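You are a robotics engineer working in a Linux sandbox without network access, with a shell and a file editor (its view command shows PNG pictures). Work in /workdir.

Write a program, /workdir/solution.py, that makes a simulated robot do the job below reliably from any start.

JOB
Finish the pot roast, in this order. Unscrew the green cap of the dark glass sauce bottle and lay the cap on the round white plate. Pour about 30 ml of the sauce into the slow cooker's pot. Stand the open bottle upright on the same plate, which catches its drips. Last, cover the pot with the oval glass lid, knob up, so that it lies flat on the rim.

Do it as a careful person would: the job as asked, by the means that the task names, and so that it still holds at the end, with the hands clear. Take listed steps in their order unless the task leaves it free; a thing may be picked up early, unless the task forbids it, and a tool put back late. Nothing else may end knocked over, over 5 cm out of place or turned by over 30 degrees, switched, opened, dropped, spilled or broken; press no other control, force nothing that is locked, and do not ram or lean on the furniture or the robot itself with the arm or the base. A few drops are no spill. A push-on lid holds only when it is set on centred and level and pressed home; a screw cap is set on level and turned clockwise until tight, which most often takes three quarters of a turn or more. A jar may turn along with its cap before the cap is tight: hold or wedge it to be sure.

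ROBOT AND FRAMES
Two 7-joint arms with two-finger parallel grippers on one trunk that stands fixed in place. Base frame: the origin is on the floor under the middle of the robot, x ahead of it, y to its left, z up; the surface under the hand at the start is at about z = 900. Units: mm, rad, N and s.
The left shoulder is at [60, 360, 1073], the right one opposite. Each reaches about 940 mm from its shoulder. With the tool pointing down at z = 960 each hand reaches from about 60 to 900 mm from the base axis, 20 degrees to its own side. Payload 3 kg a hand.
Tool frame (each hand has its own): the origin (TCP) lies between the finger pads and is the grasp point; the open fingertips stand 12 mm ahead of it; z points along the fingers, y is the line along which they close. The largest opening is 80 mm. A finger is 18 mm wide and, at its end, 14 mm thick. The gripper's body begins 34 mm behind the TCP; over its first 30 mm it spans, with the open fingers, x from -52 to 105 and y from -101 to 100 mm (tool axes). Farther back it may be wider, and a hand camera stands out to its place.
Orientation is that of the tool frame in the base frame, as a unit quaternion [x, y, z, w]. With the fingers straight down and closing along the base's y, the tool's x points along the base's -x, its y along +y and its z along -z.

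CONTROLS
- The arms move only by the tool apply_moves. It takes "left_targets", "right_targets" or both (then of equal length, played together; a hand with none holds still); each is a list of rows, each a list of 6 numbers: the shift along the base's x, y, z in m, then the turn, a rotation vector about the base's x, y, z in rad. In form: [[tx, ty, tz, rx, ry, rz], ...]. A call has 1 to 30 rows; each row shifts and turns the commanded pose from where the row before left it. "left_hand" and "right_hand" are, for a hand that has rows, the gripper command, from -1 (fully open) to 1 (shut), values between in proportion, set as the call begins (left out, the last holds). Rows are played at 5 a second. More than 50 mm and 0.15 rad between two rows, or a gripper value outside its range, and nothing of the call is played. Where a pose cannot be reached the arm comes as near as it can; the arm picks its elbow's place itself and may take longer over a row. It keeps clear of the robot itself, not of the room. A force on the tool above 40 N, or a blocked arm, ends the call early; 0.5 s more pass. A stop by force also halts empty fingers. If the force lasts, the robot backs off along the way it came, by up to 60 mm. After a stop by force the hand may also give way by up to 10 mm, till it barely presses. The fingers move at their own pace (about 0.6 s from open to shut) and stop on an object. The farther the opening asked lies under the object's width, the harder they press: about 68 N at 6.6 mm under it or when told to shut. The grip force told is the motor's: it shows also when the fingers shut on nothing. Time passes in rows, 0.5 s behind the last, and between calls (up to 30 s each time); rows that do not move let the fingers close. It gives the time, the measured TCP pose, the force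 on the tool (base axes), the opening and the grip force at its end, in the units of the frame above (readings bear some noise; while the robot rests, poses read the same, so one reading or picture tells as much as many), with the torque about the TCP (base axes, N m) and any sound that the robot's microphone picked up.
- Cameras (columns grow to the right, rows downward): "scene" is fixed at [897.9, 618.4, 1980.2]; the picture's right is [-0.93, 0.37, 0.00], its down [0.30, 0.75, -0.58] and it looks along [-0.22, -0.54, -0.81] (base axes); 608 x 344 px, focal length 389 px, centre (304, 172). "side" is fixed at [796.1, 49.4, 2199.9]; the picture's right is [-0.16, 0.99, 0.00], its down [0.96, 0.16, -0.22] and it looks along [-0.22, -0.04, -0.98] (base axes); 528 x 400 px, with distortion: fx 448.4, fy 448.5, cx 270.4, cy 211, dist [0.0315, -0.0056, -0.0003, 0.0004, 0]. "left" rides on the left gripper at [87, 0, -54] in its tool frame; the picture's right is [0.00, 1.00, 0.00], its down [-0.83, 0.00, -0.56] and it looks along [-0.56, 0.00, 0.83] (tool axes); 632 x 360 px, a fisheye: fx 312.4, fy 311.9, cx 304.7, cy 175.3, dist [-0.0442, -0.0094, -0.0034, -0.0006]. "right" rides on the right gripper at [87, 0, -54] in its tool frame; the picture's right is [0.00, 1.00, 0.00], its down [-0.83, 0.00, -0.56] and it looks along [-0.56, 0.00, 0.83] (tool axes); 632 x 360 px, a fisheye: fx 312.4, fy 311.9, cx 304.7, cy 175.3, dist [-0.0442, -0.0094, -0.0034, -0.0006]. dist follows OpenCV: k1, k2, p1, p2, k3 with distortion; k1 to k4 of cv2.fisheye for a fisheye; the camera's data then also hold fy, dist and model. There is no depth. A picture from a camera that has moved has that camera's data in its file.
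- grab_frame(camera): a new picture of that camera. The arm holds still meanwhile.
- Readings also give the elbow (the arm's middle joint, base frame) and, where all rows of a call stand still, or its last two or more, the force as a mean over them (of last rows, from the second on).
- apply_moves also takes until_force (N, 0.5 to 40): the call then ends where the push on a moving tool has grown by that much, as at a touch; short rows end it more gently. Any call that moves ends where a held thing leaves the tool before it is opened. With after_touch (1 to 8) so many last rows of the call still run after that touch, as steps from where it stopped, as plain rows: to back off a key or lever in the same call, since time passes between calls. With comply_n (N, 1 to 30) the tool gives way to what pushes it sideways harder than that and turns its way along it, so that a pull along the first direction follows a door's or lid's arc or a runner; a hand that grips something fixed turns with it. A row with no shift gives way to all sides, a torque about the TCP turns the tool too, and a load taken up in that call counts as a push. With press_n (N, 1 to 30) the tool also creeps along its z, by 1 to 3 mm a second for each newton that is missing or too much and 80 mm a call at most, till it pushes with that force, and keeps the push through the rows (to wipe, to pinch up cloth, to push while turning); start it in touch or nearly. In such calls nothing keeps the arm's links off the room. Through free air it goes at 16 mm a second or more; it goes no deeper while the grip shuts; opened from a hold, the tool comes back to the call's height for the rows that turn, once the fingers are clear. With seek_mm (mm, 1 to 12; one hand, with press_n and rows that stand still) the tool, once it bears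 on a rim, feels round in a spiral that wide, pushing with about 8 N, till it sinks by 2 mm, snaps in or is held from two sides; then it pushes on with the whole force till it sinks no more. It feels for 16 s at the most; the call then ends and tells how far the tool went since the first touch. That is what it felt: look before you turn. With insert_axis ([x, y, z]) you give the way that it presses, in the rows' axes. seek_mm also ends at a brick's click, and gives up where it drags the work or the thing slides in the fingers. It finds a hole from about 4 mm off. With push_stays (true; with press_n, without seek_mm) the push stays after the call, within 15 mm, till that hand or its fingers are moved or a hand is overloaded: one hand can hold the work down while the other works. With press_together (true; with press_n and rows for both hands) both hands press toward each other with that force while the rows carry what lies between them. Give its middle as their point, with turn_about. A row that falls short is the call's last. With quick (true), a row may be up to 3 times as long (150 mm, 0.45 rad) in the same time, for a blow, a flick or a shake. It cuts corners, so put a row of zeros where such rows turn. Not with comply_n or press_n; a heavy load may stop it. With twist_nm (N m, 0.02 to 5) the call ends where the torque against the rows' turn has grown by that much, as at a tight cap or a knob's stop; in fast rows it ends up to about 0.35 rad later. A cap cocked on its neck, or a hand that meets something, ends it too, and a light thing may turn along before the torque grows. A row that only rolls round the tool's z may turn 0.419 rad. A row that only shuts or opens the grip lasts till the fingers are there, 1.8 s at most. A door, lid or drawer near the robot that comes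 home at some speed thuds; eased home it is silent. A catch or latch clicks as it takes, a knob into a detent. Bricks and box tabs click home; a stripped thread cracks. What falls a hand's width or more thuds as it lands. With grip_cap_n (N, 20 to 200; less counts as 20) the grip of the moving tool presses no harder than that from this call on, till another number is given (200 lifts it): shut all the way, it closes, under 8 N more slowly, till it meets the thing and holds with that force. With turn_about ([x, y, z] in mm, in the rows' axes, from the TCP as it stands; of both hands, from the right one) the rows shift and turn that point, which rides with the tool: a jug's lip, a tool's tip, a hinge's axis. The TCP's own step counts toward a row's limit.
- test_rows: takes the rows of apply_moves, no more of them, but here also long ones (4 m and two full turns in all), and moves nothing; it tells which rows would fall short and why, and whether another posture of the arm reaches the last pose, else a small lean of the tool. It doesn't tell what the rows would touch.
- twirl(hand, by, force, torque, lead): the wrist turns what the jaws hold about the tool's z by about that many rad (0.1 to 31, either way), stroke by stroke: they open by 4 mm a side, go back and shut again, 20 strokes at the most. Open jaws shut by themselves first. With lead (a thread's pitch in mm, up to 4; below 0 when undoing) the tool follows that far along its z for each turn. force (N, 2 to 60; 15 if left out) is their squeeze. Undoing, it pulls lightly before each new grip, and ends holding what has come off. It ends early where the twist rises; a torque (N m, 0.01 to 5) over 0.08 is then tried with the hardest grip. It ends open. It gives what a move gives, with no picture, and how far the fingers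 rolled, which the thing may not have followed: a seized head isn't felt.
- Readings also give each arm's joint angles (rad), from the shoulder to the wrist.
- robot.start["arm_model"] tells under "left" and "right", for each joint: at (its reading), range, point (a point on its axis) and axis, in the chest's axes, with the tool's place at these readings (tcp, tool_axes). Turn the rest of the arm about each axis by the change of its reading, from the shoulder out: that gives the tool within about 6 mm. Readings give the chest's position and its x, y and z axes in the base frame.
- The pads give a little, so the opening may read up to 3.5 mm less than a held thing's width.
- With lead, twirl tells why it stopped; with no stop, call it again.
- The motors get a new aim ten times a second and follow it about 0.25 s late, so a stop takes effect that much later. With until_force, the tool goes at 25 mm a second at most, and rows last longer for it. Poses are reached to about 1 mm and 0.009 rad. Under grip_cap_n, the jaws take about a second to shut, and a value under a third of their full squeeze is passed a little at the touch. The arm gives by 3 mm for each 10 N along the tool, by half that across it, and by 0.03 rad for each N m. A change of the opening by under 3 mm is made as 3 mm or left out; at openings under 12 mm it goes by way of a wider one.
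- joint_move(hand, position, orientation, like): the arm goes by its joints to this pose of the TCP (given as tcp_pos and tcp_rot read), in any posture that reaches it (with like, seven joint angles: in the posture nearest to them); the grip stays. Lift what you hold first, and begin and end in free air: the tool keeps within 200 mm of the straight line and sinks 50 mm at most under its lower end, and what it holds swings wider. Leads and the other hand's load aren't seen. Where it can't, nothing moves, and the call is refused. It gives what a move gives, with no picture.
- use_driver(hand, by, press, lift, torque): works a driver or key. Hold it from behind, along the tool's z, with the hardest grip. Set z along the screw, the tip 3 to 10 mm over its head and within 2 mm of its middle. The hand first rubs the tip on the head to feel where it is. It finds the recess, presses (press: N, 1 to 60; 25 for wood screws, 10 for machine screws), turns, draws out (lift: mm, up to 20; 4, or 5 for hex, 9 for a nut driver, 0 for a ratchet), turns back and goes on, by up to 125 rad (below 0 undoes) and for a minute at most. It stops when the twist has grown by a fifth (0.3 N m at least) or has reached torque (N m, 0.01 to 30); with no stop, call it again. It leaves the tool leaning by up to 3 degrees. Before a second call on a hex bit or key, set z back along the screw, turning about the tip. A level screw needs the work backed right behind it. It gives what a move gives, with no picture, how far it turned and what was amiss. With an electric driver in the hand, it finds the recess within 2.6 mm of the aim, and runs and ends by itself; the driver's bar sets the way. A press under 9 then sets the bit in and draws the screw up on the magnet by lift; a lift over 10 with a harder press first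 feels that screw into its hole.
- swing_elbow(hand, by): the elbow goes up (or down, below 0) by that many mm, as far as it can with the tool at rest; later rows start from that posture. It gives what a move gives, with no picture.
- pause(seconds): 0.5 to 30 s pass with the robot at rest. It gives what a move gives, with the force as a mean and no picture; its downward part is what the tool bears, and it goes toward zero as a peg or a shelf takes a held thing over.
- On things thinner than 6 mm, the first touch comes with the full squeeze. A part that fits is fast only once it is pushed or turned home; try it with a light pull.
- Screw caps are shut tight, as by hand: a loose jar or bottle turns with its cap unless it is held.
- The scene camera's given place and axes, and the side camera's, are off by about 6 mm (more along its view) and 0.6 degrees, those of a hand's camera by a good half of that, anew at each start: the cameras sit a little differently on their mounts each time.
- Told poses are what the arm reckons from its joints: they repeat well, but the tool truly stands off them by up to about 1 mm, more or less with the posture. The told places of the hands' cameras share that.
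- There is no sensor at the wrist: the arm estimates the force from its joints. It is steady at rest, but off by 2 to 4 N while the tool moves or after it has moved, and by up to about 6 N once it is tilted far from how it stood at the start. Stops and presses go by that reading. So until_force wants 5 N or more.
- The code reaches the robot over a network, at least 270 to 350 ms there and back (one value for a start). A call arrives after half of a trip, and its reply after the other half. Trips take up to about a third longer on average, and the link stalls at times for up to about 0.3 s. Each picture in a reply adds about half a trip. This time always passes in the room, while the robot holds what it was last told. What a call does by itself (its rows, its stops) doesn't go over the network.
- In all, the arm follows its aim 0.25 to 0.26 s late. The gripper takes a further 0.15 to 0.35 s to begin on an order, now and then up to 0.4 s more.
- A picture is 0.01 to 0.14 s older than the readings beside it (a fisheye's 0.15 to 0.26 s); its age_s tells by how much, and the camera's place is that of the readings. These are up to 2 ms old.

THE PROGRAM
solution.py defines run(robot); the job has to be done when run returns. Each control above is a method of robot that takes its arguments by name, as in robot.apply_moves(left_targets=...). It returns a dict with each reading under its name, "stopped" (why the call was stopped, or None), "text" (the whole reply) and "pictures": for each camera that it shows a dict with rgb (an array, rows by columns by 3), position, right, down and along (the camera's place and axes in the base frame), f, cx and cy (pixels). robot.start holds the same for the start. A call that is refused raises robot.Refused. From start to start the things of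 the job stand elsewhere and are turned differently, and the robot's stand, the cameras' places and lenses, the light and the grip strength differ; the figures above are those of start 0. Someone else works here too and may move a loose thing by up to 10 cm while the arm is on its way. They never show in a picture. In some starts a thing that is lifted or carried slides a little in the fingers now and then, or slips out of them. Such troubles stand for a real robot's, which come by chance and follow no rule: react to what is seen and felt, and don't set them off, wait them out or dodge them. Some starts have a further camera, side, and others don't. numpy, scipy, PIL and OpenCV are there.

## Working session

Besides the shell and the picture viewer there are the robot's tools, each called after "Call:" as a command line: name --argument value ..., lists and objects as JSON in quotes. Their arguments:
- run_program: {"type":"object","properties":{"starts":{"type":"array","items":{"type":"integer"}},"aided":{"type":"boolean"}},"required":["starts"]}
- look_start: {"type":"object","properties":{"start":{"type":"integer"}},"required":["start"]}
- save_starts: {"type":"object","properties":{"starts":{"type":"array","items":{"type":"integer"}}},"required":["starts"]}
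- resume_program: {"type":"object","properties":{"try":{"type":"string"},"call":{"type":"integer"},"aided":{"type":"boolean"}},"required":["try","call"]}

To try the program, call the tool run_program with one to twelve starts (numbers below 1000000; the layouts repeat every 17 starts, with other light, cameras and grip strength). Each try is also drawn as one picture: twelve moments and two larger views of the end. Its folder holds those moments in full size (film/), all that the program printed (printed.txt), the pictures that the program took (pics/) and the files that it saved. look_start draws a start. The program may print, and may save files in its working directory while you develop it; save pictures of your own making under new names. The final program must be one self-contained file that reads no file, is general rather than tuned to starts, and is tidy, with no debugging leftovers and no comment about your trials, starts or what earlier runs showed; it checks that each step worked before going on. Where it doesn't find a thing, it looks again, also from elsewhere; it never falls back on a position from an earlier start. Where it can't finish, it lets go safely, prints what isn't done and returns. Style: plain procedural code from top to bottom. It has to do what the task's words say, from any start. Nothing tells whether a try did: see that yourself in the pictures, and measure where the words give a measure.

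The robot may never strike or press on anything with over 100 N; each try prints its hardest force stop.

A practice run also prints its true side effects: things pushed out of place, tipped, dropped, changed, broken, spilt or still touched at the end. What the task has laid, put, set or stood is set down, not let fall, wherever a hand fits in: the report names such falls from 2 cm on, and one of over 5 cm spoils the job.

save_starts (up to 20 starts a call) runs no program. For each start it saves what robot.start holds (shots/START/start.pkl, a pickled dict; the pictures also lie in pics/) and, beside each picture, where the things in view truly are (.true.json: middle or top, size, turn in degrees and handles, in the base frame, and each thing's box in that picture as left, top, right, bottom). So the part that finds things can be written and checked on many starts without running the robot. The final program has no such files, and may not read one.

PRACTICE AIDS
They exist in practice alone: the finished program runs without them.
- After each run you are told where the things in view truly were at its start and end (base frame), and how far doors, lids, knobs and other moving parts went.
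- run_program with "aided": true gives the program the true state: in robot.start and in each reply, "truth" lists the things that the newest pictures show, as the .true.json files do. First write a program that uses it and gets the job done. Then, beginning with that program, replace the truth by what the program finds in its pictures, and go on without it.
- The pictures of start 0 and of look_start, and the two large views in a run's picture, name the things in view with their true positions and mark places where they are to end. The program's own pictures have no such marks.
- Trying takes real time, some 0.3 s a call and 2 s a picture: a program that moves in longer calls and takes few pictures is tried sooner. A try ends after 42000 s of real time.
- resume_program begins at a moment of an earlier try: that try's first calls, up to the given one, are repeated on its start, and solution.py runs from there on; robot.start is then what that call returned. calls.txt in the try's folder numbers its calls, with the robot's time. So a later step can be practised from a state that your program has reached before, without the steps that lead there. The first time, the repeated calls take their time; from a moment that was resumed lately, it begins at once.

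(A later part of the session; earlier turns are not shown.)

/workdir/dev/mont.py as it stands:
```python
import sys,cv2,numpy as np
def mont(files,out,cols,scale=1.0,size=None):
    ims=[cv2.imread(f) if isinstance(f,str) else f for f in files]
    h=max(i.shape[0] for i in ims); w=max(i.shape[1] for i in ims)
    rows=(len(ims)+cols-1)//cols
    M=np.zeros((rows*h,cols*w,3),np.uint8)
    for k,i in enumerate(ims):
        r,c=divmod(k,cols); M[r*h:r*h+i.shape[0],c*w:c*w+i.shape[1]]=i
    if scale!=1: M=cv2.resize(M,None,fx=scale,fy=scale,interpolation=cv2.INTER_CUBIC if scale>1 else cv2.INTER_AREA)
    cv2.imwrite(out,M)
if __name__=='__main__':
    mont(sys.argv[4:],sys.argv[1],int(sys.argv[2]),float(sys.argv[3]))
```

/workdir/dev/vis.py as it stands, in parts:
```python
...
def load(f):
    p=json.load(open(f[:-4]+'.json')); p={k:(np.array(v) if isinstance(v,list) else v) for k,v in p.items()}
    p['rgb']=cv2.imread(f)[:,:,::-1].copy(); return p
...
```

```bash
cd /workdir; sed -n 330,660p dev/sol.py
```

```text
def grip(hand, force, name, gap, foot, rot):
    """Shut the fingers on a thing with this foot and these axes, and note how it sits between them."""
    play(hand, [], still=2, **{hand + "_hand": 1}, grip_cap_n=force)
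    point, tool = pose(hand)
    foot = foot + tool[:, 1] * ((point - foot - rot[:, 2] * ((point - foot) @ rot[:, 2])) @ tool[:, 1])
    state["loads"][hand] = {"name": name, "gap": gap, "offset": (foot - point) @ tool, "turned": tool.T @ rot}
    check_loads()


def swing_to(hand, point, rot, posture):
    state["now"] = state["robot"].joint_move(hand=hand, position=point.tolist(), like=posture,
                                             orientation=Rotation.from_matrix(rot).as_quat().tolist())
    state[hand] = pose(hand) if state["now"]["stopped"] else (point, rot)
    expect(not state["now"]["stopped"], f"the {hand} arm was stopped")


def lookout(hand, number=0):
    x, y, side = LOOKOUTS[hand][number]
    return np.array([x, y, 1370.0]), from_above(np.radians(side))


def park(hand):
    """Draw the empty hand back and up, out of the way of the other."""
    point, rot = state[hand]
    if point[2] < 1240:
        back = point - 70 * rot[:, 2] + 8 * UP
        play(hand, [(back, rot)], step=15)
        play(hand, [(at_height(back - 50 * rot[:, 2], max(back[2], 1170)), rot)])
    aside = np.array([430.0, 1.4 * SHOULDER[hand][1], 1340.0]), lookout(hand)[1]
    if rot[2, 2] > -0.7:
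        move(hand, (np.array([430.0, 250.0, 1260.0]), from_side(-np.pi / 2)))
        swing_to(hand, *aside, DOWN_POSTURE)
    else:
        move(hand, aside)


def leaning(hand, point):
    """A turn that tilts a hanging tool away from its shoulder as far as the reach to the point needs."""
    outward = at_height(point - SHOULDER[hand], 0)
    reach = np.linalg.norm(outward)
    return spin(np.cross(outward / reach, UP) * np.clip((reach - 640) / 500, 0, 0.4))


def look_at(hand, point, camera_side, distance):
    rot = leaning(hand, point) @ from_above(np.radians(camera_side))
    move(hand, (point - rot @ [87 - 0.44 * distance, 0, 0.9 * distance - 54], rot), still=1)
    return snap(hand)


def search(hand, name, shape, near, reach):
    """Look from one lookout after another until the shape shows on the counter near this place."""
    for number in range(len(LOOKOUTS[hand])):
        move(hand, lookout(hand, number), still=1)
        found = find(snap(hand), shape, at_height(near, COUNTER), reach)
        if found:
            return found
    raise RuntimeError(f"the {name} was not found")


def plate_in_place():
    """Look once more before setting a thing on the plate, since someone may have moved it."""
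    found = find(snap("right"), PLATE, state["plate"], 15)
    return found and apart(found[0], state["plate"]) < 10


# Pot, plate and cameras

def mount_error(pictures, shape, foot, rot):
    """How a camera sits on its mount, from several views of one shape, and where that shape is."""
    views = []
    for picture in pictures:
        found = find(picture, shape, foot, 30)
        expect(found, "a landmark was lost from view")
        views.append((picture, edges(picture, shape, *found, 5)))
    spread = np.array([3, 3, 3, 5, 5, 5, 30, 30, 0.5 * (shape is GRAVY)])

    def placed(x):
        return foot + [x[6], x[7], 0], level(x[8]) @ rot

    def misfits(x):
        return [misfit(corrected(picture, x[:6]), seen, *placed(x)) for picture, seen in views]

    x = spread * least_squares(lambda x: np.concatenate(misfits(spread * x) + [x]), np.zeros(9),
                               loss="soft_l1", f_scale=0.7).x
    expect(max(np.median(abs(m)) for m in misfits(x)) < 1.5, "the views of a landmark disagree")
    return x[:6], placed(x)


def calibrate(hand, shape, found, sides):
    state["mount"][hand] = np.zeros(6)
    middle = found[0] + shape["levels"][0] * UP
    pictures = [snap(hand)] + [look_at(hand, middle, side, far) for side, far in zip(sides, (320, 280, 265))]
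    state["mount"][hand], found = mount_error(pictures, shape, *found)
    return found


def find_plate():
    return search("right", "plate", PLATE, (430, -200), (250, 350))


def survey():
    move("right", lookout("right"))
    state["pot"] = calibrate("left", GRAVY, search("left", "pot", GRAVY, (750, 150), 220), (160, 240, 90))
    move("left", lookout("left"))
    state["plate"] = calibrate("right", PLATE, find_plate(), (-160, -90, -10))[0]
    state["calibrated"] = True
    park("right")


def check_pot(picture):
    found = find(picture, GRAVY, state["pot"][0], 130)
    expect(found, "the pot was not found")
    if apart(found[0], state["pot"][0]) > 5:
        state["pot"] = found


def resting_place(name):
    """Where a thing is set down on its way: bottle and lid in front of the cooker, the cap on the plate."""
    pot, plate = state["pot"][0], state["plate"]
    return np.array({"bottle": [pot[0] - 320, np.clip(plate[1] + 160, 30, 200), COUNTER],
                     "lid": [pot[0] - 335, np.clip(plate[1] + 295, 110, 270), COUNTER],
                     "cap": [plate[0] + 38, plate[1], PLATE_FLOOR]}[name])


def set_down(hand):
    """Stand the load where it is if it hangs low; else bring it round the cooker to its resting place."""
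    foot, rot = load_pose(hand)
    if foot[2] > COUNTER + 50:
        place, height = resting_place(state["loads"][hand]["name"]), foot[2] + 20
        upright = level(np.arctan2(-rot[0, 1], rot[1, 1]))
        lengthwise = level(np.pi / 2 if rot[0, 1] < -0.5 else -np.pi / 2)
        carry(hand, (at_height(foot, height), upright), (np.array([place[0], foot[1], height]), upright))
        carry(hand, (at_height(place, height), lengthwise), (place + 25 * UP, lengthwise))
    lower(hand, load_pose(hand)[0][2] - COUNTER + 15)


# The bottle

def cooker_outline():
    """Points round the pot, its handles and, on the side that faces the robot, its panel and dial."""
    centre, rot = state["pot"]
    row = np.linspace(-1, 1, 12)[:, None]
    parts = [oval(180, 150)[0], [0, 160, 0] + row * [80, 0, 0], [45, 174, 0] + row * [22, 0, 0]]
    parts += [[end, 0, 0] + row * [0, 65, 0] for end in (-246, -210, 210, 246)]
    return centre + np.vstack(parts) @ level(long_axis(rot, np.pi / 2)).T


def clearance(point, angle, obstacles):
    """Room between obstacles and the left hand on its level way in to the point."""
    back, aside = ((obstacles - point) @ level(angle + np.pi))[:, :2].T
    parts = [(-12, 34, 56), (34, 215, 102), (215, 400, 70)]
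    return min(np.hypot(np.maximum(0, np.maximum(near - back, back - far)), np.maximum(0, abs(aside) - half)).min()
               for near, far, half in parts)


def side_heading(point, keep_off_plate):
    """The best heading for the left hand to come level to the point, or None if there is no room."""
    bearing = np.arctan2(*(point - SHOULDER["left"])[1::-1])
    costs = {}
    for angle in np.radians(np.arange(-135, -30, 5)):
        wrist = [apart(point - back * heading(angle), SHOULDER["left"]) for back in (207, 320)]
        room = clearance(point, angle, cooker_outline())
        over_plate = keep_off_plate and clearance(point, angle, state["plate"] + oval(100, 100)[0]) < 5
        if angle < bearing - 0.35 and room > 15 and min(wrist) > 280 and wrist[0] < 760 and not over_plate:
            costs[angle] = 20 * abs(angle + np.pi / 2) + max(0, 35 - room) + max(0, 320 - min(wrist))
    return min(costs, key=costs.get, default=None)


def bottle_sightings():
    """Feet of the bottle as one view after another shows it. Once it is open, its thin collar needs close looks."""
    if state["neck"] is CAPPED:
        middle = np.array([state["pot"][0][0] - 290, 50, COUNTER])
        for hand, number in [("left", 0), ("right", 0), ("left", 1), ("left", 2), ("left", 3), ("right", 1)]:
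            move(hand, lookout(hand, number), still=1)
            picture = snap(hand)
            if hand == "right":
                park(hand)
            yield find(picture, CAPPED, middle, (190, 420))
    if "bottle" in state:
        near = at_height(state["bottle"], COUNTER + 3)
        park("left")
        for side, far in [(-180, 220), (-150, 220), (-90, 260), (-210, 260)]:
            picture = look_at("right", near + COLLAR * UP, side, far)
            yield find(picture, OPENED, near, 130) or find(picture, CAPPED, near, 130)


def find_bottle():
    """The foot of the standing bottle, once two views agree on it."""
    feet = []
    for foot, _ in filter(None, bottle_sightings()):
        if any(apart(earlier, foot) < 15 for earlier in feet):
            park("right")
            return foot
        feet.append(foot)
    raise RuntimeError("the bottle was not found standing")


def bottle_still_at(hand, foot, allowed):
    """Look once more before acting, since someone may have moved the bottle. If its cap glares, the collar will do."""
    picture = snap(hand)
    found = find(picture, state["neck"], foot, allowed + 5) or fit(picture, OPENED, foot)
    expect(found and apart(found[0], foot) < allowed, "the bottle is no longer where it was")
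    return found[0]


def neck_in_hand():
    """Where the bottle's collar is in the left tool's frame, with the fingers round the bottle."""
    picture, (point, rot) = snap("left"), pose("left")
    upright = rot[:, [1, 2, 0]]
    for shape in (state["neck"], OPENED):
        for slide in ([0, 0, 0], [-8, 0, 0], [0, 0, 8], [0, 0, -8], [-16, 0, 0]):
            found = fit(picture, shape, point + rot @ slide - GRIP * rot[:, 0], upright, 20 * np.eye(3, 6))
            if found:
                return (found[0] + COLLAR * rot[:, 0] - point) @ rot
    raise RuntimeError("the neck of the bottle is not in view")


def see_bottle_in_hand():
    """Allow for it if the bottle has slid along or tipped between the fingers."""
    load, neck = state["loads"]["left"], neck_in_hand()
    expected = load["offset"] + COLLAR * load["turned"][:, 2]
    if np.hypot(*(neck - expected)[[0, 2]]) > 3.5:
        tipped = np.arctan2(neck[2], neck[0]) - np.arctan2(expected[2], expected[0])
        load["turned"] = spin([0, -tipped, 0]) @ load["turned"]
        load["offset"] = neck - COLLAR * load["turned"][:, 2]


def shift_bottle(foot):
    """Lift the bottle by its cap from a cramped place to its resting place."""
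    away = foot - state["pot"][0]
    rot = from_above(np.clip(np.arctan2(away[1], away[0]) % (2 * np.pi), 2.2, 3.9))
    open_to("left", 50)
    move("left", (foot + (CAP_GRIP + 150) * UP, rot), (foot + (CAP_GRIP + 70) * UP, rot), still=1)
    foot = bottle_still_at("left", foot, 15)
    move("left", (foot + (CAP_GRIP + 30) * UP, rot), (foot + (CAP_GRIP - 2) * UP, rot), step=15)
    bottle_still_at("left", foot, 5)
    grip("left", 45, "bottle", (18, 31), foot, np.eye(3))
    carry("left", (foot + 28 * UP, np.eye(3)), step=10)
    carry("left", (resting_place("bottle") + 28 * UP, np.eye(3)), step=15)
    lower("left", 40)
    open_to("left", 50)
    park("left")


def take_bottle():
    """See to it that the left hand holds the bottle from the side, just over its resting place."""
    if "left" in state["loads"]:
        return
    foot = find_bottle()
    if state["cramped"] or side_heading(foot, True) is None:
        state["cramped"] = False
        shift_bottle(foot)
        foot = find_bottle()
    angle = side_heading(foot, True)
    expect(angle is not None, "there is no room for the hand beside the bottle")
    rot, ahead = from_side(angle), heading(angle)
    open_to("left", 80)
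    swing_to("left", np.array([430.0, 180.0, 1260.0]), from_side(-np.pi / 2), SIDE_POSTURE)
    state["cramped"] = True
    move("left", *[(at_height(foot - 110 * ahead, z), rot) for z in (1200, 1095)], step=30, still=1)
    state["cramped"] = False
    foot = bottle_still_at("left", foot, 15)
    move("left", (foot - 75 * ahead + (GRIP + 15) * UP, rot), step=30)
    bottle_still_at("left", foot, 15)
    move("left", (foot + GRIP * UP, rot), step=20, still=1)
    neck = neck_in_hand()
    foot = at_height(pose("left")[0] + rot @ neck, COUNTER)
    move("left", (foot + GRIP * UP, rot), step=5)
    grip("left", 200, "bottle", (42, 50), foot, level(angle))
    state["loads"]["left"]["offset"] = neck_in_hand() - [COLLAR, 0, 0]
    carry("left", (foot + 28 * UP, level(angle)), step=10)
    see_bottle_in_hand()
    carry("left", *[(resting_place("bottle") + height * UP, level(-np.pi / 2)) for height in (28, 7)])


# The cap

def cap_is_on():
    picture, (foot, rot) = snap("left"), load_pose("left")
    return np.mean(green(picture)[covered_by(picture, foot + (116 * UP + oval(7, 7)[0]) @ rot.T)] > 0.4) > 0.4


def unscrew():
    """Undo the cap in short strokes, since the hands would meet in long ones, till a light pull lifts it."""
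    see_bottle_in_hand()
    offset = state["loads"]["left"]["offset"]
    expect(np.linalg.norm(offset + [GRIP, 0, 0]) < 8, "the bottle has slid in the fingers")
    carry("left", (resting_place("bottle") + 7 * UP, level(-np.pi / 2)))
    foot, rot = load_pose("left")[0], from_above(-np.pi / 2)
    open_to("right", 44)
    move("right", (foot + [0, -120, CAP_GRIP + 200], rot), (foot + (CAP_GRIP + 64) * UP, rot), still=1)
    foot = bottle_still_at("right", foot, 10)
    move("right", (foot + (CAP_GRIP + 30) * UP, rot), (foot + CAP_GRIP * UP, rot), step=12)
    for stroke in range(16):
        move("right", (state["right"][0], level(-0.5) @ rot), turn=0.14)
        grip("right", 40 if stroke < 8 else 200, "cap", (23, 31), state["right"][0] - 13.5 * UP, level(-np.pi / 2 - 0.5))
        move("right", (state["right"][0] + 0.55 * UP, level(0.5) @ rot), turn=0.14, still=1)
        if stroke >= 3:
            before = pose("right")[0] - pose("left")[0]
            move("right", shifted("right", 4 * UP), step=2, still=2)
            if (pose("right")[0] - pose("left")[0] - before)[2] > 2.6:
                move("right", shifted("right", 22 * UP), step=5, until_force=12)
                state["neck"] = OPENED
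                foot = load_pose("right")[0] + [0, -160, 0]
                carry("right", *[(at_height(foot, z), level(-np.pi / 2)) for z in (foot[2], 940)], step=35, turn=0.14, still=0)
                return
            move("right", shifted("right", -4 * UP))
        open_to("right", 38)
    raise RuntimeError("the cap does not come off")


def open_bottle():
    take_bottle()
    if cap_is_on():
        state["neck"] = CAPPED
        unscrew()
    state["neck"] = OPENED
    expect(not cap_is_on(), "the cap is still on the bottle")


def find_cap():
    """Where the loose cap lies: looked for on the plate first, then round the place where it was last."""
    for number in range(len(LOOKOUTS["right"])):
        move("right", lookout("right", number), still=1)
        picture = snap("right")
        for near, reach in ((at_height(state["plate"], PLATE_FLOOR), 80), (at_height(state["cap"], COUNTER), 250)):
            foot = loose_cap(picture, near, reach)
            if foot is not None:
                return foot
    raise RuntimeError("the cap was not found")
```

```bash
cd /workdir; sed -n 660,1000p dev/sol.py
```

```text
def take_cap(foot):
    rot, state["cap laid"] = from_above(-np.pi), False
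    open_to("right", 50)
    for height in (170, 70):
        move("right", (foot + height * UP, rot), still=1)
        foot = loose_cap(snap("right"), foot, 25)
        expect(foot is not None, "the cap is no longer where it lay")
    play("right", [(foot + 40 * UP, rot), (foot + 14 * UP, rot)], step=5, until_force=6)
    grip("right", 40, "cap", (12, 34), pose("right")[0] - 13.5 * UP, level(-np.pi))
    move("right", shifted("right", 30 * UP), step=10)


def keep_bottle_from(y):
    """Have the left hand draw the bottle back, and if need be up, from a line that the right hand is to work at."""
    if "left" in state["loads"] and state["bottle"][1] < y + 150:
        back = np.array([resting_place("bottle")[0], y + 170, COUNTER + 28 if y < 150 else 1150])
        carry("left", (at_height(state["bottle"], back[2]), level(-np.pi / 2)), (back, level(-np.pi / 2)))


def put_cap_on_plate():
    """Bring the held cap low over the far half of the plate, and lay it down with the fingers along the plate's edge."""
    for _ in range(3):
        keep_bottle_from(state["plate"][1])
        place, rot = resting_place("cap"), level(-np.pi)
        carry("right", (place + 30 * UP, rot), step=35, turn=0.14)
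        if plate_in_place():
            carry("right", (place + 13 * UP, rot), step=9, still=0)
            lower("right", 24)
            open_to("right", 38)
            state["cap laid"] = True
            park("right")
            return
        carry("right", (place + 150 * UP, rot), step=35)
        state["plate"] = (find(snap("right"), PLATE, state["plate"], 130) or find_plate())[0]
    raise RuntimeError("the plate does not stay in its place")


def cap_lies_well():
    """Whether the cap lies on the plate and leaves room for the bottle."""
    state["plate"] = find_plate()[0]
    state["cap"] = find_cap()
    return 15 < apart(state["cap"], state["plate"]) < 75


def lay_cap():
    """See to it that the cap lies on the plate."""
    if "right" not in state["loads"]:
        if state["cap laid"] and cap_lies_well():
            return
        take_bottle()
        keep_bottle_from(state["cap"][1] + 70)
        foot = find_cap()
        keep_bottle_from(foot[1])
        take_cap(foot)
    put_cap_on_plate()
    expect(cap_lies_well(), "the cap does not lie on the plate")


# The sauce

def pouring(degrees):
    """The bottle's foot and axes at this tilt, with its lip low over the gravy and its foot over the rim."""
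    tilt = np.radians(degrees)
    rot = level(np.radians(-100)) @ spin([0, tilt, 0])
    lip = at_height(state["pot"][0] + [-40, -75, 0], RIM + 23 + max(MOUTH * np.cos(tilt), 25))
    return lip - rot @ LIP, rot


def tilt_of_bottle():
    return np.degrees(np.arccos(np.clip(load_pose("left")[1][2, 2], -1, 1)))


def tilt_after(degrees, amount):
    """The tilt at which the bottle holds this much less than at the tilt given."""
    return np.interp(amount - np.interp(degrees, TILTS, HOLDS), np.negative(HOLDS), TILTS)


def falling_sauce():
    """The number of dark pixels between the lip and the gravy ahead of it that are not the bottle's own."""
    picture, (foot, rot) = snap("left"), load_pose("left")
    lip, surface = foot + rot @ LIP, state["pot"][0] + GRAVY["levels"][0] * UP + oval(105, 135)[0]
    ahead = (surface - lip) @ unit(at_height(rot[:, 2], 0)) > -15
    fall = covered_by(picture, np.vstack([lip + oval(8, 8, 12)[0], surface[ahead]]))
    red, gravy = colours(picture)[0], orange(picture) > 0.4
    disc = cv2.getStructuringElement(cv2.MORPH_ELLIPSE, (61, 61))
    bottle = cv2.dilate(cv2.morphologyEx((~gravy).astype(np.uint8), cv2.MORPH_OPEN, disc), np.ones((9, 9))) > 0
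    return int(np.sum(fall & ~bottle & (red < 0.55 * np.median(red[gravy]))))


def tilt_to_first_drops():
    degrees = 50
    while degrees < 93:
        carry("left", pouring(degrees), turn=0.04, still=0)
        if falling_sauce() > 8:
            return tilt_of_bottle()
        degrees = min(degrees + 5, tilt_after(degrees, 3.3))
    raise RuntimeError("no sauce comes from the bottle")


def pour():
    """Tilt until the first drops fall, which tells the fill; then tilt on to where the bottle holds one dose less."""
    take_bottle()
    foot, rot = load_pose("left")
    carry("left", (at_height(foot, 1150), rot), pouring(25), pouring(40), step=30)
    try:
        see_bottle_in_hand()
        check_pot(snap("left"))
        if state["last tilt"] is None:
            state["last tilt"] = tilt_after(tilt_to_first_drops(), DOSE)
        else:
            carry("left", pouring(60), pouring(tilt_after(state["last tilt"], -DOSE)), turn=0.04)
        carry("left", pouring(state["last tilt"]), turn=0.015, still=20)
    finally:
        if "left" in state["loads"]:
            carry("left", *[pouring(min(degrees, tilt_of_bottle())) for degrees in (60, 45, 25)], step=30, turn=0.1, still=0)
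    carry("left", *[(at_height(resting_place("bottle"), z), level(-np.pi / 2)) for z in (1150, COUNTER + 20)], step=30)


def stand_bottle():
    """See to it that the bottle stands on the plate, across from the cap."""
    for _ in range(3):
        lay_cap()
        if "left" not in state["loads"] and apart(find_bottle(), state["plate"]) < 45:
            return
        take_bottle()
        away = at_height(state["plate"] - state["cap"], 0)
        place = at_height(state["plate"] + unit(away) * np.clip(56 - np.linalg.norm(away), 0, 30), PLATE_FLOOR)
        angle = side_heading(place, False)
        expect(angle is not None, "there is no room for the hand beside the plate")
        rot, waiting = level(angle), place - 130 * heading(angle) + 35 * UP
        move("right", lookout("right"))
        carry("left", (at_height(state["bottle"], waiting[2]), load_pose("left")[1]), (waiting, rot), step=30)
        see_bottle_in_hand()
        carry("left", (place + 35 * UP, rot), (place + 15 * UP, rot), step=20)
        if not plate_in_place():
            carry("left", (place + 35 * UP, rot), (waiting, rot))
            continue
        lower("left", 30)
        open_to("left", 56)
        open_to("left", 80)
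        move("left", shifted("left", -70 * heading(angle) + 8 * UP), step=15)
        bottle_still_at("left", place, 20)
        park("left")
        return
    raise RuntimeError("the plate does not stay in its place")


# The lid

def take_lid(hand, foot, rot, side, lean):
    """Grip the middle of the lid's handle, with the tool leaning about the handle's bar, and lift the lid."""
    rot = rot if rot[:, 0] @ heading(side) > 0 else rot @ level(np.pi)
    tool = rot @ spin([-lean, 0, 0]) @ from_above(0)
    handle, boss = foot + LID_HANDLE * rot[:, 2], foot + rot @ LID_BOSS
    open_to(hand, 44)
    for back, step in ((45, 30), (0, 12)):
        move(hand, (handle - back * tool[:, 2], tool), step=step, still=1)
        picture = snap(hand)
        sightings = (fit(picture, BOSS, boss), boss), (fit(picture, LID, foot, rot), foot)
        expect(any(found and apart(found[0], place) < 5 for found, place in sightings), "the lid is no longer where it lay")
    grip(hand, 200, "lid", (11, 19), foot, rot)
    mark = boss_in_hand(hand)
    move(hand, shifted(hand, 25 * UP), step=6, still=1)
    return mark


def boss_in_hand(hand):
    """Where the steel boss at the end of the held lid's handle shows, against where it belongs; or None."""
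    foot, rot = load_pose(hand)
    found = fit(snap(hand), BOSS, foot + rot @ LID_BOSS)
    return found and (found[0] - foot) @ rot - LID_BOSS


def lid_on_counter(hand, reach, side):
    foot, rot = search(hand, "lid", LID, state["lid"], reach)
    found = find(look_at(hand, foot, np.degrees(long_axis(rot, side)), 340), LID, foot, 130)
    expect(found and apart(found[0], foot) < 40, "the lid is no longer where it lay")
    return found


def lid_on_pot():
    centre, rot = state["pot"]
    for side, far in ((180, 290), (150, 320), (90, 270)):
        picture = look_at("left", at_height(centre, RIM), side, far)
        found = fit(picture, LID, at_height(centre, RIM), rot, np.diag([10, 10, 5, 0.05, 0.05, 0.1]))
        if found:
            return found
    raise RuntimeError("the lid is not seen on the pot")


def bring_lid():
    """Carry the lid over the bottle to its resting place, which the left hand reaches."""
    foot, rot = lid_on_counter("right", 300, -np.pi)
    if apart(foot, resting_place("lid")) > 100:
        take_lid("right", foot, rot, -np.pi, 0)
        move("right", shifted("right", 120 * UP), step=25)
        set_down("right")
        open_to("right", 44)
    state["lid"] = resting_place("lid")
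    park("right")


def cover():
    """Centre the lid over the rim and let go just over its seat, since pressing it down would jolt the pot."""
    if apart(state["lid"], state["pot"][0]) < 60:
        foot, rot = lid_on_pot()
        way = []
    else:
        check_pot(look_at("left", at_height(state["pot"][0], RIM), 180, 290))
        foot, rot = lid_on_counter("left", 200, np.pi / 2)
        clear_of_dial = np.array([min(foot[0], state["pot"][0][0] - 325), foot[1], COUNTER + 25])
        way = [clear_of_dial, at_height(clear_of_dial, RIM + 35)]
    seat, flat = at_height(state["pot"][0] + state["seat shift"], RIM), level(long_axis(state["pot"][1], np.pi / 2))
    before = take_lid("left", foot, rot, np.pi / 2, np.clip((apart(seat, SHOULDER["left"]) - 670) / 270, 0, 0.4))
    carry("left", *[(point, flat) for point in way + [seat + 35 * UP, seat + 18 * UP]], still=2)
    after, load = boss_in_hand("left"), state["loads"]["left"]
    if before is not None:
        if (after is None or apart(after, before) > 6) and state["regrips"] < 2:
            state["regrips"] += 1
            raise RuntimeError("the lid has slid in the fingers")
        if after is not None:
            load["offset"] += load["turned"][:, 0] * (after[0] - before[0] / 2)
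    for height in (11, 5.5):
        if play("left", [shifted("left", seat + height * UP - load_pose("left")[0])], step=1.2, still=1, until_force=6):
            break
    open_to("left", 44)
    move("left", shifted("left", -50 * state["left"][1][:, 2]), step=15)
    foot, rot = lid_on_pot()
    if np.max((foot + oval(*LID["radii"])[0] @ rot.T)[:, 2]) > RIM + 3.6:
        state["seat shift"] += unit(at_height(rot[:, 2], 0))
        raise RuntimeError("the lid rides on the edge of the rim")
    park("left")


# The job

def free_hands(keep_bottle):
    """Set down what the hands hold and draw them clear. A cap that is still screwed on is just let go."""
    for hand in ("right", "left"):
        if hand == "left" and keep_bottle and hand in state["loads"] and state["now"]["left_finger_gap"] > 40:
            continue
        for _ in range(2):
            try:
                if hand in state["loads"] and (hand == "left" or state["neck"] is OPENED):
                    set_down(hand)
                open_to(hand, 80 if state[hand][1][2, 2] > -0.7 else 50)
                park(hand)
                break
            except (RuntimeError, state["robot"].Refused) as trouble:
                print(f"While freeing the {hand} hand: {trouble}")


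def run(robot):
    state.update({"robot": robot, "now": robot.start, "calibrated": False, "loads": {}, "neck": CAPPED, "cramped": False,
                  "mount": {"left": np.zeros(6), "right": np.zeros(6)}, "cap laid": False, "last tilt": None,
                  "seat shift": np.zeros(3), "regrips": 0, "lid": (650, -300), "cap": (430, 0)})
    state.update(left=pose("left"), right=pose("right"))
    steps = [(survey, "find pot and plate"), (open_bottle, "unscrew the cap"), (lay_cap, "lay the cap on the plate"),
             (pour, "pour the sauce"), (stand_bottle, "stand the bottle on the plate"), (bring_lid, "fetch the lid"),
             (cover, "cover the pot"), (stand_bottle, "see that cap and bottle are still on the plate")]
    for number, (step, aim) in enumerate(steps):
        for attempt in range(1, 10):
            try:
                step()
                break
            except (RuntimeError, robot.Refused) as trouble:
                print(f"Trying to {aim}: {trouble}")
                free_hands(keep_bottle=step in (open_bottle, lay_cap) and attempt % 3 > 0)
        else:
            print("Not done:", "; ".join(aim for _, aim in steps[number:]))
            return
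    print("Done")
```

```bash
cd /workdir; cat dev/faults.py; cat dev/t2.sh; cat dev/show.py; ls runs/025_start34; head -50 runs/025_start34/printed.txt; head -40 runs/025_start19/printed.txt
```

```text
import sys,inspect; sys.path.insert(0,'/workdir/dev')
import numpy as np, sol, wrap
PL=[(450,-194),(470,-374),(389,-235),(439,-207),(415,-133),(415,-251),(414,-164),(461,-101),(358,-192),(378,-167),(323,-209),(403,-355),(403,-279),(384,-243),(368,-162),(378,-307),(377,-118)]
# layout -> list of (function, predicate on kwargs, fraction of rows before the slip)
F={'liftoff':('unscrew',lambda k:k.get('until_force')==12,0.5),
   'capcarry':('unscrew',lambda k:'right_targets' in k and sum(r[1] for r in k['right_targets'])<-0.15,0.45),
   'caplow':('put_cap_on_plate',lambda k:'right_targets' in k,0.3),
   'caphover':('put_cap_on_plate',lambda k:'right_targets' in k,0.95),
   'pourlift':('pour',lambda k:len(k.get('left_targets',[]))>15,0),
   'stand':('stand_bottle',lambda k:len(k.get('left_targets',[]))>3,0.6)}
PLAN=PLANHERE
class Faulty(wrap.Wrap):
    def apply_moves(s,**k):
        base=wrap.Wrap.__getattr__(s,'apply_moves'); stack=[f.function for f in inspect.stack(0)]
        for name in list(s.todo):
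            fn,pred,frac=F[name]
            if fn in stack[:5] and pred(k):
                s.todo.remove(name); h='left' if 'left_targets' in k else 'right'; rows=k[h+'_targets']; n=int(len(rows)*frac)
                print(s.n,'INJECT',name); print('# INJECT',name,file=s.f)
                if n: base(**{**k,h+'_targets':rows[:n]})
                base(**{h+'_targets':[[0]*6]*2,h+'_hand':1-(s.last[h+'_finger_gap']+3.5)/40})
                if name=='pourlift': base(**{h+'_targets':rows[:4]})
                r=dict(base(**{h+'_targets':[[0]*6]*2,h+'_hand':1})); r['stopped']='injected'; return r
        return base(**k)
def run(robot):
    w=Faulty(robot); w.hook(sol)
    p=w.truth['side plate']['centre']; lay=int(np.argmin([np.hypot(p[0]-x,p[1]-y) for x,y in PL]))
    w.todo=[t for t in PLAN[lay] if t in F]
    shift=[t for t in PLAN[lay] if not isinstance(t,str)]
    if shift:
        c=sol.cover; first=[1]
        def cover():
            sol.state['seat shift']+=np.array(shift[0])*(1 if first else 0)
            try: c()
            finally:
                if first and sol.apart(sol.state['lid'],sol.state['pot'][0])<60: sol.state['seat shift']-=np.array(shift[0]); first.clear()
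                elif first: sol.state['seat shift']-=np.array(shift[0])
        sol.cover=cover
    try: sol.run(w)
    finally: w.save()
#!/bin/bash
# dev/t2.sh RUN from to
sed -n "/^$2 /,/^$3 /p" /workdir/runs/$1/trace.txt | sed -E "s/ q\[[^]]*\]//; s/apply_moves //; s/_targets//; s/stopped in row ([0-9]+).*tool changed.*/TOUCH r\1/; s/stopped in row ([0-9]+).*left the tool.*/LEFT-TOOL r\1/; s/[{}',]//g; s/\.0\b//g; s/\(browni /(B /; s/\(side p /(P /; s/\(glass  /(L /; s/\(bottle /(C /" | cut -c1-${4:-150}
import sys,pickle,cv2,numpy as np; sys.path.insert(0,'/workdir/dev')
from mont import mont
log=pickle.load(open(sys.argv[1]+'/log.pkl','rb')); cols=int(sys.argv[2]); sc=float(sys.argv[3]); ns=[int(a) for a in sys.argv[4:]]
ims=[]
for e in log:
    if not ns or e['n'] in ns:
        i=e['pic']['rgb'][:,:,::-1].copy(); cv2.putText(i,f"{e['n']} {e['cam']}",(5,28),0,1,(0,255,255),2); ims.append(i)
mont(ims,'/tmp/v/a.png',cols,sc)
calls.txt
film
film.png
log.pkl
pics
printed.txt
solution.py
trace.txt
72 INJECT liftoff
76 Trying to unscrew the cap: the cap is not in the right hand's grip
92 Trying to lay the cap on the plate: the cap was not found
103 Trying to lay the cap on the plate: the cap was not found
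114 Trying to lay the cap on the plate: the cap was not found
154 Trying to lay the cap on the plate: the cap was not found
165 Trying to lay the cap on the plate: the cap was not found
176 Trying to lay the cap on the plate: the cap was not found
216 Trying to lay the cap on the plate: the cap was not found
227 Trying to lay the cap on the plate: the cap was not found
238 Trying to lay the cap on the plate: the cap was not found
247 Not done: lay the cap on the plate; pour the sauce; stand the bottle on the plate; fetch the lid; cover the pot; see that cap and bottle are still on the plate
75 INJECT caplow
79 Trying to lay the cap on the plate: the cap is not in the right hand's grip
90 Trying to lay the cap on the plate: the cap is no longer where it lay
99 Trying to lay the cap on the plate: the cap is no longer where it lay
137 Trying to lay the cap on the plate: the cap is no longer where it lay
146 Trying to lay the cap on the plate: the cap is no longer where it lay
155 Trying to lay the cap on the plate: the cap is no longer where it lay
159 While freeing the right hand: the right arm fell short
192 Trying to lay the cap on the plate: the right arm fell short
196 Trying to lay the cap on the plate: the right arm fell short
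199 While freeing the right hand: the right arm fell short
206 Trying to lay the cap on the plate: the right arm fell short
211 While freeing the right hand: the right arm fell short
214 While freeing the right hand: the right arm fell short
221 Not done: lay the cap on the plate; pour the sauce; stand the bottle on the plate; fetch the lid; cover the pot; see that cap and bottle are still on the plate
```

```bash
cd /workdir; dev/t2.sh 025_start34 68 92 220; python3 dev/show.py runs/025_start34 3 0.8 $(python3 - <<'E'
import pickle
log=pickle.load(open('/workdir/runs/025_start34/log.pkl','rb'))
print(*[e['n'] for e in log if 74<=e['n']<=92])
E
)
```

```text
68 120.2 right: 2 right_hand: 0.050000000000000044 r [476.4 26.1 1038] F[1.3 -0.5 -0.2] gap 37.6/0  
69 122.6 right: 8 r [476.6 25.8 1037.8] F[-0.6 0.3 -0.2] gap 37.6/0.1  
70 124.4 right: 2 right_hand: 1 grip_cap_n: 40 r [476.6 25.8 1037.9] F[-0.9 0.1 0] gap 26.6/35.9  
71 127 right: 9 r [477.7 25.7 1039.2] F[2.6 -1.1 0.5] gap 26.6/35.7  
72 128.5 right: 4 r [477.4 25.6 1042.3] F[2.4 -0.5 -0.9] gap 26.6/36.2  
# INJECT liftoff
73 129.7 right: 2 until_force: 12 r [476.4 26.2 1051.8] F[-0.5 0.2 -0.1] gap 26.6/36.2  
74 131.4 right: 2 right_hand: 0.24749999999999994 r [476.6 25.9 1051.6] F[-0.7 0 -0.1] gap 30.4/0.1  
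75 133.6 right: 2 right_hand: 1 r [476.6 25.9 1051.6] F[-0.6 0 -0.1] gap 0/0.4  
76 135.4 pause seconds: 1 l [479.8 30.7 971.5] F[1.4 -4.8 -4.3] gap 46/60  
# Trying to unscrew the cap: the cap is not in the right hands grip
77 pic scene [(B [478 29 967] -59 0) (P [450 -194 910] 1 0) (L [792 -246 938] -2 0) (C [456 50 981] -151 82)]
78 137.4 right: 2 right_hand: -0.25 r [476.6 25.9 1051.6] F[-0.6 0.1 -0.1] gap 50.1/0  
79 139.4 right: 6 r [477.4 26 1129.1] F[-0.4 -0.3 1.2] gap 50.1/0.1  
80 140.6 right: 2 r [477.2 25.8 1170.3] F[-0.5 -1.5 0.3] gap 50.1/0.1  
81 144.9 right: 14 r [430.4 -501.9 1339.6] F[0.8 -1.3 -1] gap 50.1/0  
82 pic left [(B [478 29 967] -59 0) (P [450 -194 910] 1 0) (L [792 -246 938] -2 0) (C [456 50 981] -151 82)]
# cap_is_on False
83 pic left [(B [478 29 967] -59 0) (P [450 -194 910] 1 0) (L [792 -246 938] -2 0) (C [456 50 981] -151 82)]
# cap_is_on False
84 148.9 left: 12 l [479.7 266.7 992.6] F[2.9 -6.2 -3.8] gap 46/60.5  
85 151.3 right: 4 r [499.6 -429 1369.1] F[-0.5 -1.4 0.1] gap 50.1/0  
86 pic right [(B [479 264 988] -59 0) (P [450 -194 910] 1 0) (L [792 -246 938] -2 0) (C [456 285 1002] -151 82)]
87 155.5 right: 15 r [368.9 -248.5 1369.6] F[-0.5 -1.4 -1] gap 50.1/0  
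88 pic right [(B [479 264 988] -59 0) (P [450 -194 910] 1 0) (L [792 -246 938] -2 0) (C [456 286 1002] -151 82)]
89 158.5 right: 8 r [599.5 -358.9 1369.4] F[-0.9 0.6 -0.1] gap 50.1/0  
90 pic right [(B [479 265 988] -59 0) (P [450 -194 910] 1 0) (L [792 -246 938] -2 0) (C [456 286 1002] -151 82)]
91 162.8 right: 15 r [478.9 -198.9 1369.9] F[-0.3 -1.1 0.1] gap 50.1/0  
92 pic right [(B [479 264 988] -59 0) (P [450 -194 910] 1 0) (L [792 -246 938] -2 0) (C [456 285 1002] -151 82)]
```

View /tmp/v/a.png

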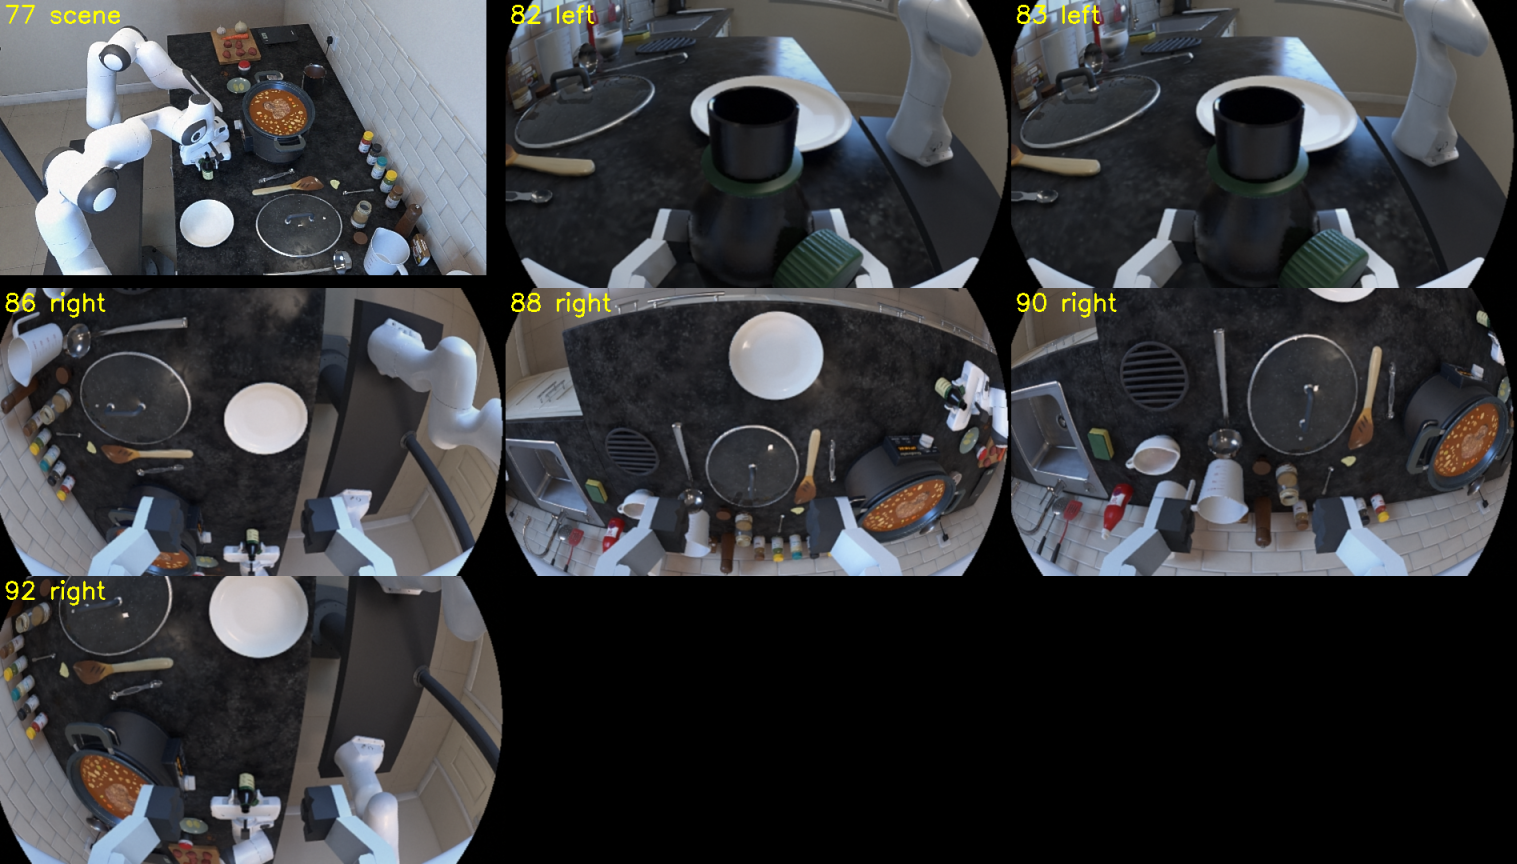

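```bash
cd /workdir; dev/t2.sh 025_start34 114 154 200 | grep -E "pic|#|hand" | head -30; echo; dev/t2.sh 025_start19 73 100 200
```

```text
114 pic right [(B [479 264 988] -59 0) (P [450 -194 910] 1 0) (L [792 -246 938] -2 0) (C [456 285 1002] -151 82)]
# Trying to lay the cap on the plate: the cap was not found
115 pic scene [(B [479 264 988] -59 0) (P [450 -194 910] 1 0) (L [792 -246 938] -2 0) (C [456 285 1002] -151 82)]
116 201.6 right: 2 right_hand: -0.25 r [479.1 -198.1 1368.9] F[-0.1 -0.6 0.6] gap 50.1/0.1  
119 211 left: 2 left_hand: -1 l [480.2 266.9 967.1] F[1.9 -5.6 -0.2] gap 80/0.1  
123 221.4 joint_move hand: left l [429.5 504.1 1340.2] F[1.3 -2.6 0.3] gap 80/0.1  
126 pic right [(B [479 265 963] -59 0) (P [450 -194 910] 1 0) (L [792 -246 938] -2 0) (C [399 306 908] 48 0)]
128 pic right [(B [479 265 963] -59 0) (P [450 -194 910] 1 0) (L [792 -246 938] -2 0) (C [399 306 908] 48 0)]
# find_bottle [477.3 262.7 903. ]
132 240.1 left: 2 left_hand: -1 l [429.6 504 1340] F[0.8 -2.2 1.7] gap 80/0  
133 245 joint_move hand: left l [430.5 180 1259.9] F[1 -3.4 -2.4] gap 80/0  
135 pic left [(B [479 265 963] -59 0) (P [450 -194 910] 1 0) (L [792 -246 938] -2 0) (C [399 306 908] 48 0)]
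137 pic left [(B [479 265 963] -59 0) (P [450 -194 910] 1 0) (L [792 -246 938] -2 0) (C [399 306 908] 48 0)]
139 pic left [(B [479 265 963] -59 0) (P [450 -194 910] 1 0) (L [792 -246 938] -2 0) (C [399 306 908] 48 0)]
# neck_in_hand [44.3 -0.3 -0.3]
141 255.5 left: 2 left_hand: 1 grip_cap_n: 200 l [479.5 268.5 966.7] F[3.1 -2.3 -0.6] gap 46/60.8  
142 pic left [(B [478 265 963] -59 0) (P [450 -194 910] 1 0) (L [792 -246 938] -2 0) (C [399 306 908] 48 0)]
# neck_in_hand [47.2  1.1  0.1]
144 pic left [(B [479 264 986] -59 0) (P [450 -194 910] 1 0) (L [792 -246 938] -2 0) (C [399 306 908] 48 0)]
# neck_in_hand [47.4  0.7  0.1]
148 pic right [(B [479 261 986] -59 0) (P [450 -194 910] 1 0) (L [792 -246 938] -2 0) (C [399 306 908] 48 0)]
150 pic right [(B [479 261 986] -59 0) (P [450 -194 910] 1 0) (L [792 -246 938] -2 0) (C [399 306 908] 48 0)]
152 pic right [(B [479 261 986] -59 0) (P [450 -194 910] 1 0) (L [792 -246 938] -2 0) (C [399 306 908] 48 0)]
154 pic right [(B [479 261 986] -59 0) (P [450 -194 910] 1 0) (L [792 -246 938] -2 0) (C [399 306 908] 48 0)]

73 132.5 right: 5 until_force: 12 r [379.3 28.2 1064.7] F[-0.5 -0.7 1.2] gap 26.5/35.2  
74 135.1 right: 9 r [378 -133.4 956.2] F[-0.5 -0.4 0.3] gap 26.5/36.2  
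75 pic left [(B [379 30 968] 139 0) (P [389 -235 910] 0 0) (L [692 -296 938] -2 0) (C [378 -132 946] 39 0)]
# cap_is_on False
# INJECT caplow
76 137.1 right: 3 r [389.8 -158.8 955.2] F[-0.6 -1 0.4] gap 26.5/35.6  
77 138.8 right: 2 right_hand: 0.25 r [389.9 -158.8 955.2] F[-0.5 -0.9 0.6] gap 30.5/0  
78 141.3 right: 2 right_hand: 1 r [389.9 -158.8 955.2] F[-0.2 -0.9 0.5] gap 0/0.1  
79 143.1 pause seconds: 1 l [378.6 29.2 971.9] F[-1.1 -1.6 -0.5] gap 45.5/64  
# Trying to lay the cap on the plate: the cap is not in the right hands grip
80 pic scene [(B [379 30 968] 139 0) (P [389 -235 910] 0 0) (L [692 -296 938] -2 0) (C [374 -202 914] -55 180)]
81 145.4 right: 2 right_hand: -0.25 r [390 -158.8 955.2] F[-0.3 -0.8 0.5] gap 50/0.1  
82 147.5 right: 6 r [389.9 -158.8 1033.4] F[-0.6 -0.2 -0.1] gap 50/0.1  
83 149.1 right: 4 r [390.8 -159.1 1170.7] F[-0.9 0.1 0.1] gap 50/0  
84 152.1 right: 10 r [430.7 -504.1 1340.4] F[0.3 -0.2 1.1] gap 50/0.1  
85 153.9 left: 5 l [378.3 81.9 993.1] F[-1.8 -3.1 0.2] gap 45.5/64.1  
86 155.7 right: 4 r [500.6 -429.4 1369.9] F[-1.4 -1.2 1] gap 50/0.1  
87 pic right [(B [379 82 989] 139 0) (P [389 -235 910] 0 0) (L [692 -296 938] -2 0) (C [374 -202 914] -55 180)]
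# find_cap [ 373.9 -202.5  906. ]
88 157.5 right: 2 right_hand: -0.25 r [500.5 -429.6 1369.8] F[-1.3 -1.2 1] gap 50/0  
89 161.3 right: 15 r [374.2 -202.1 1076] F[0.1 -0.7 0.9] gap 50/0.1  
90 pic right [(B [379 82 989] 139 0) (P [389 -235 910] 0 0) (L [692 -296 938] -2 0) (C [374 -202 914] -55 180)]
# Trying to lay the cap on the plate: the cap is no longer where it lay
91 163.1 right: 2 right_hand: -0.25 r [374.4 -202.3 1076.2] F[0 -0.7 1] gap 50/0  
92 165.1 right: 6 r [374 -201.9 1154.3] F[-1 -0.4 0.7] gap 50/0  
93 166.2 right: 1 r [374.2 -201.6 1169.7] F[-1.5 0.1 0.4] gap 50/0.1  
94 169.8 right: 14 r [430.6 -503.1 1339.5] F[-1.3 0.1 1.3] gap 50/0  
95 171.4 right: 4 r [500.4 -427.6 1369.5] F[-0.6 -1.3 -0.1] gap 50/0.1  
96 pic right [(B [379 82 989] 139 0) (P [389 -235 910] 0 0) (L [692 -296 938] -2 0) (C [374 -202 914] -55 180)]
# find_cap [ 373.9 -202.5  906. ]
97 173.2 right: 2 right_hand: -0.25 r [500.2 -428 1369.8] F[-0.5 -1.4 0.1] gap 50/0  
98 177 right: 15 r [374.6 -200.2 1075.8] F[0.2 -0.9 0.7] gap 50/0  
99 pic right [(B [379 82 989] 139 0) (P [389 -235 910] 0 0) (L [692 -296 938] -2 0) (C [374 -202 914] -55 180)]
# Trying to lay the cap on the plate: the cap is no longer where it lay
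100 178.8 right: 2 right_hand: -0.25 r [374.6 -200.4 1075.8] F[-0.1 -1 0.5] gap 50/0  
```

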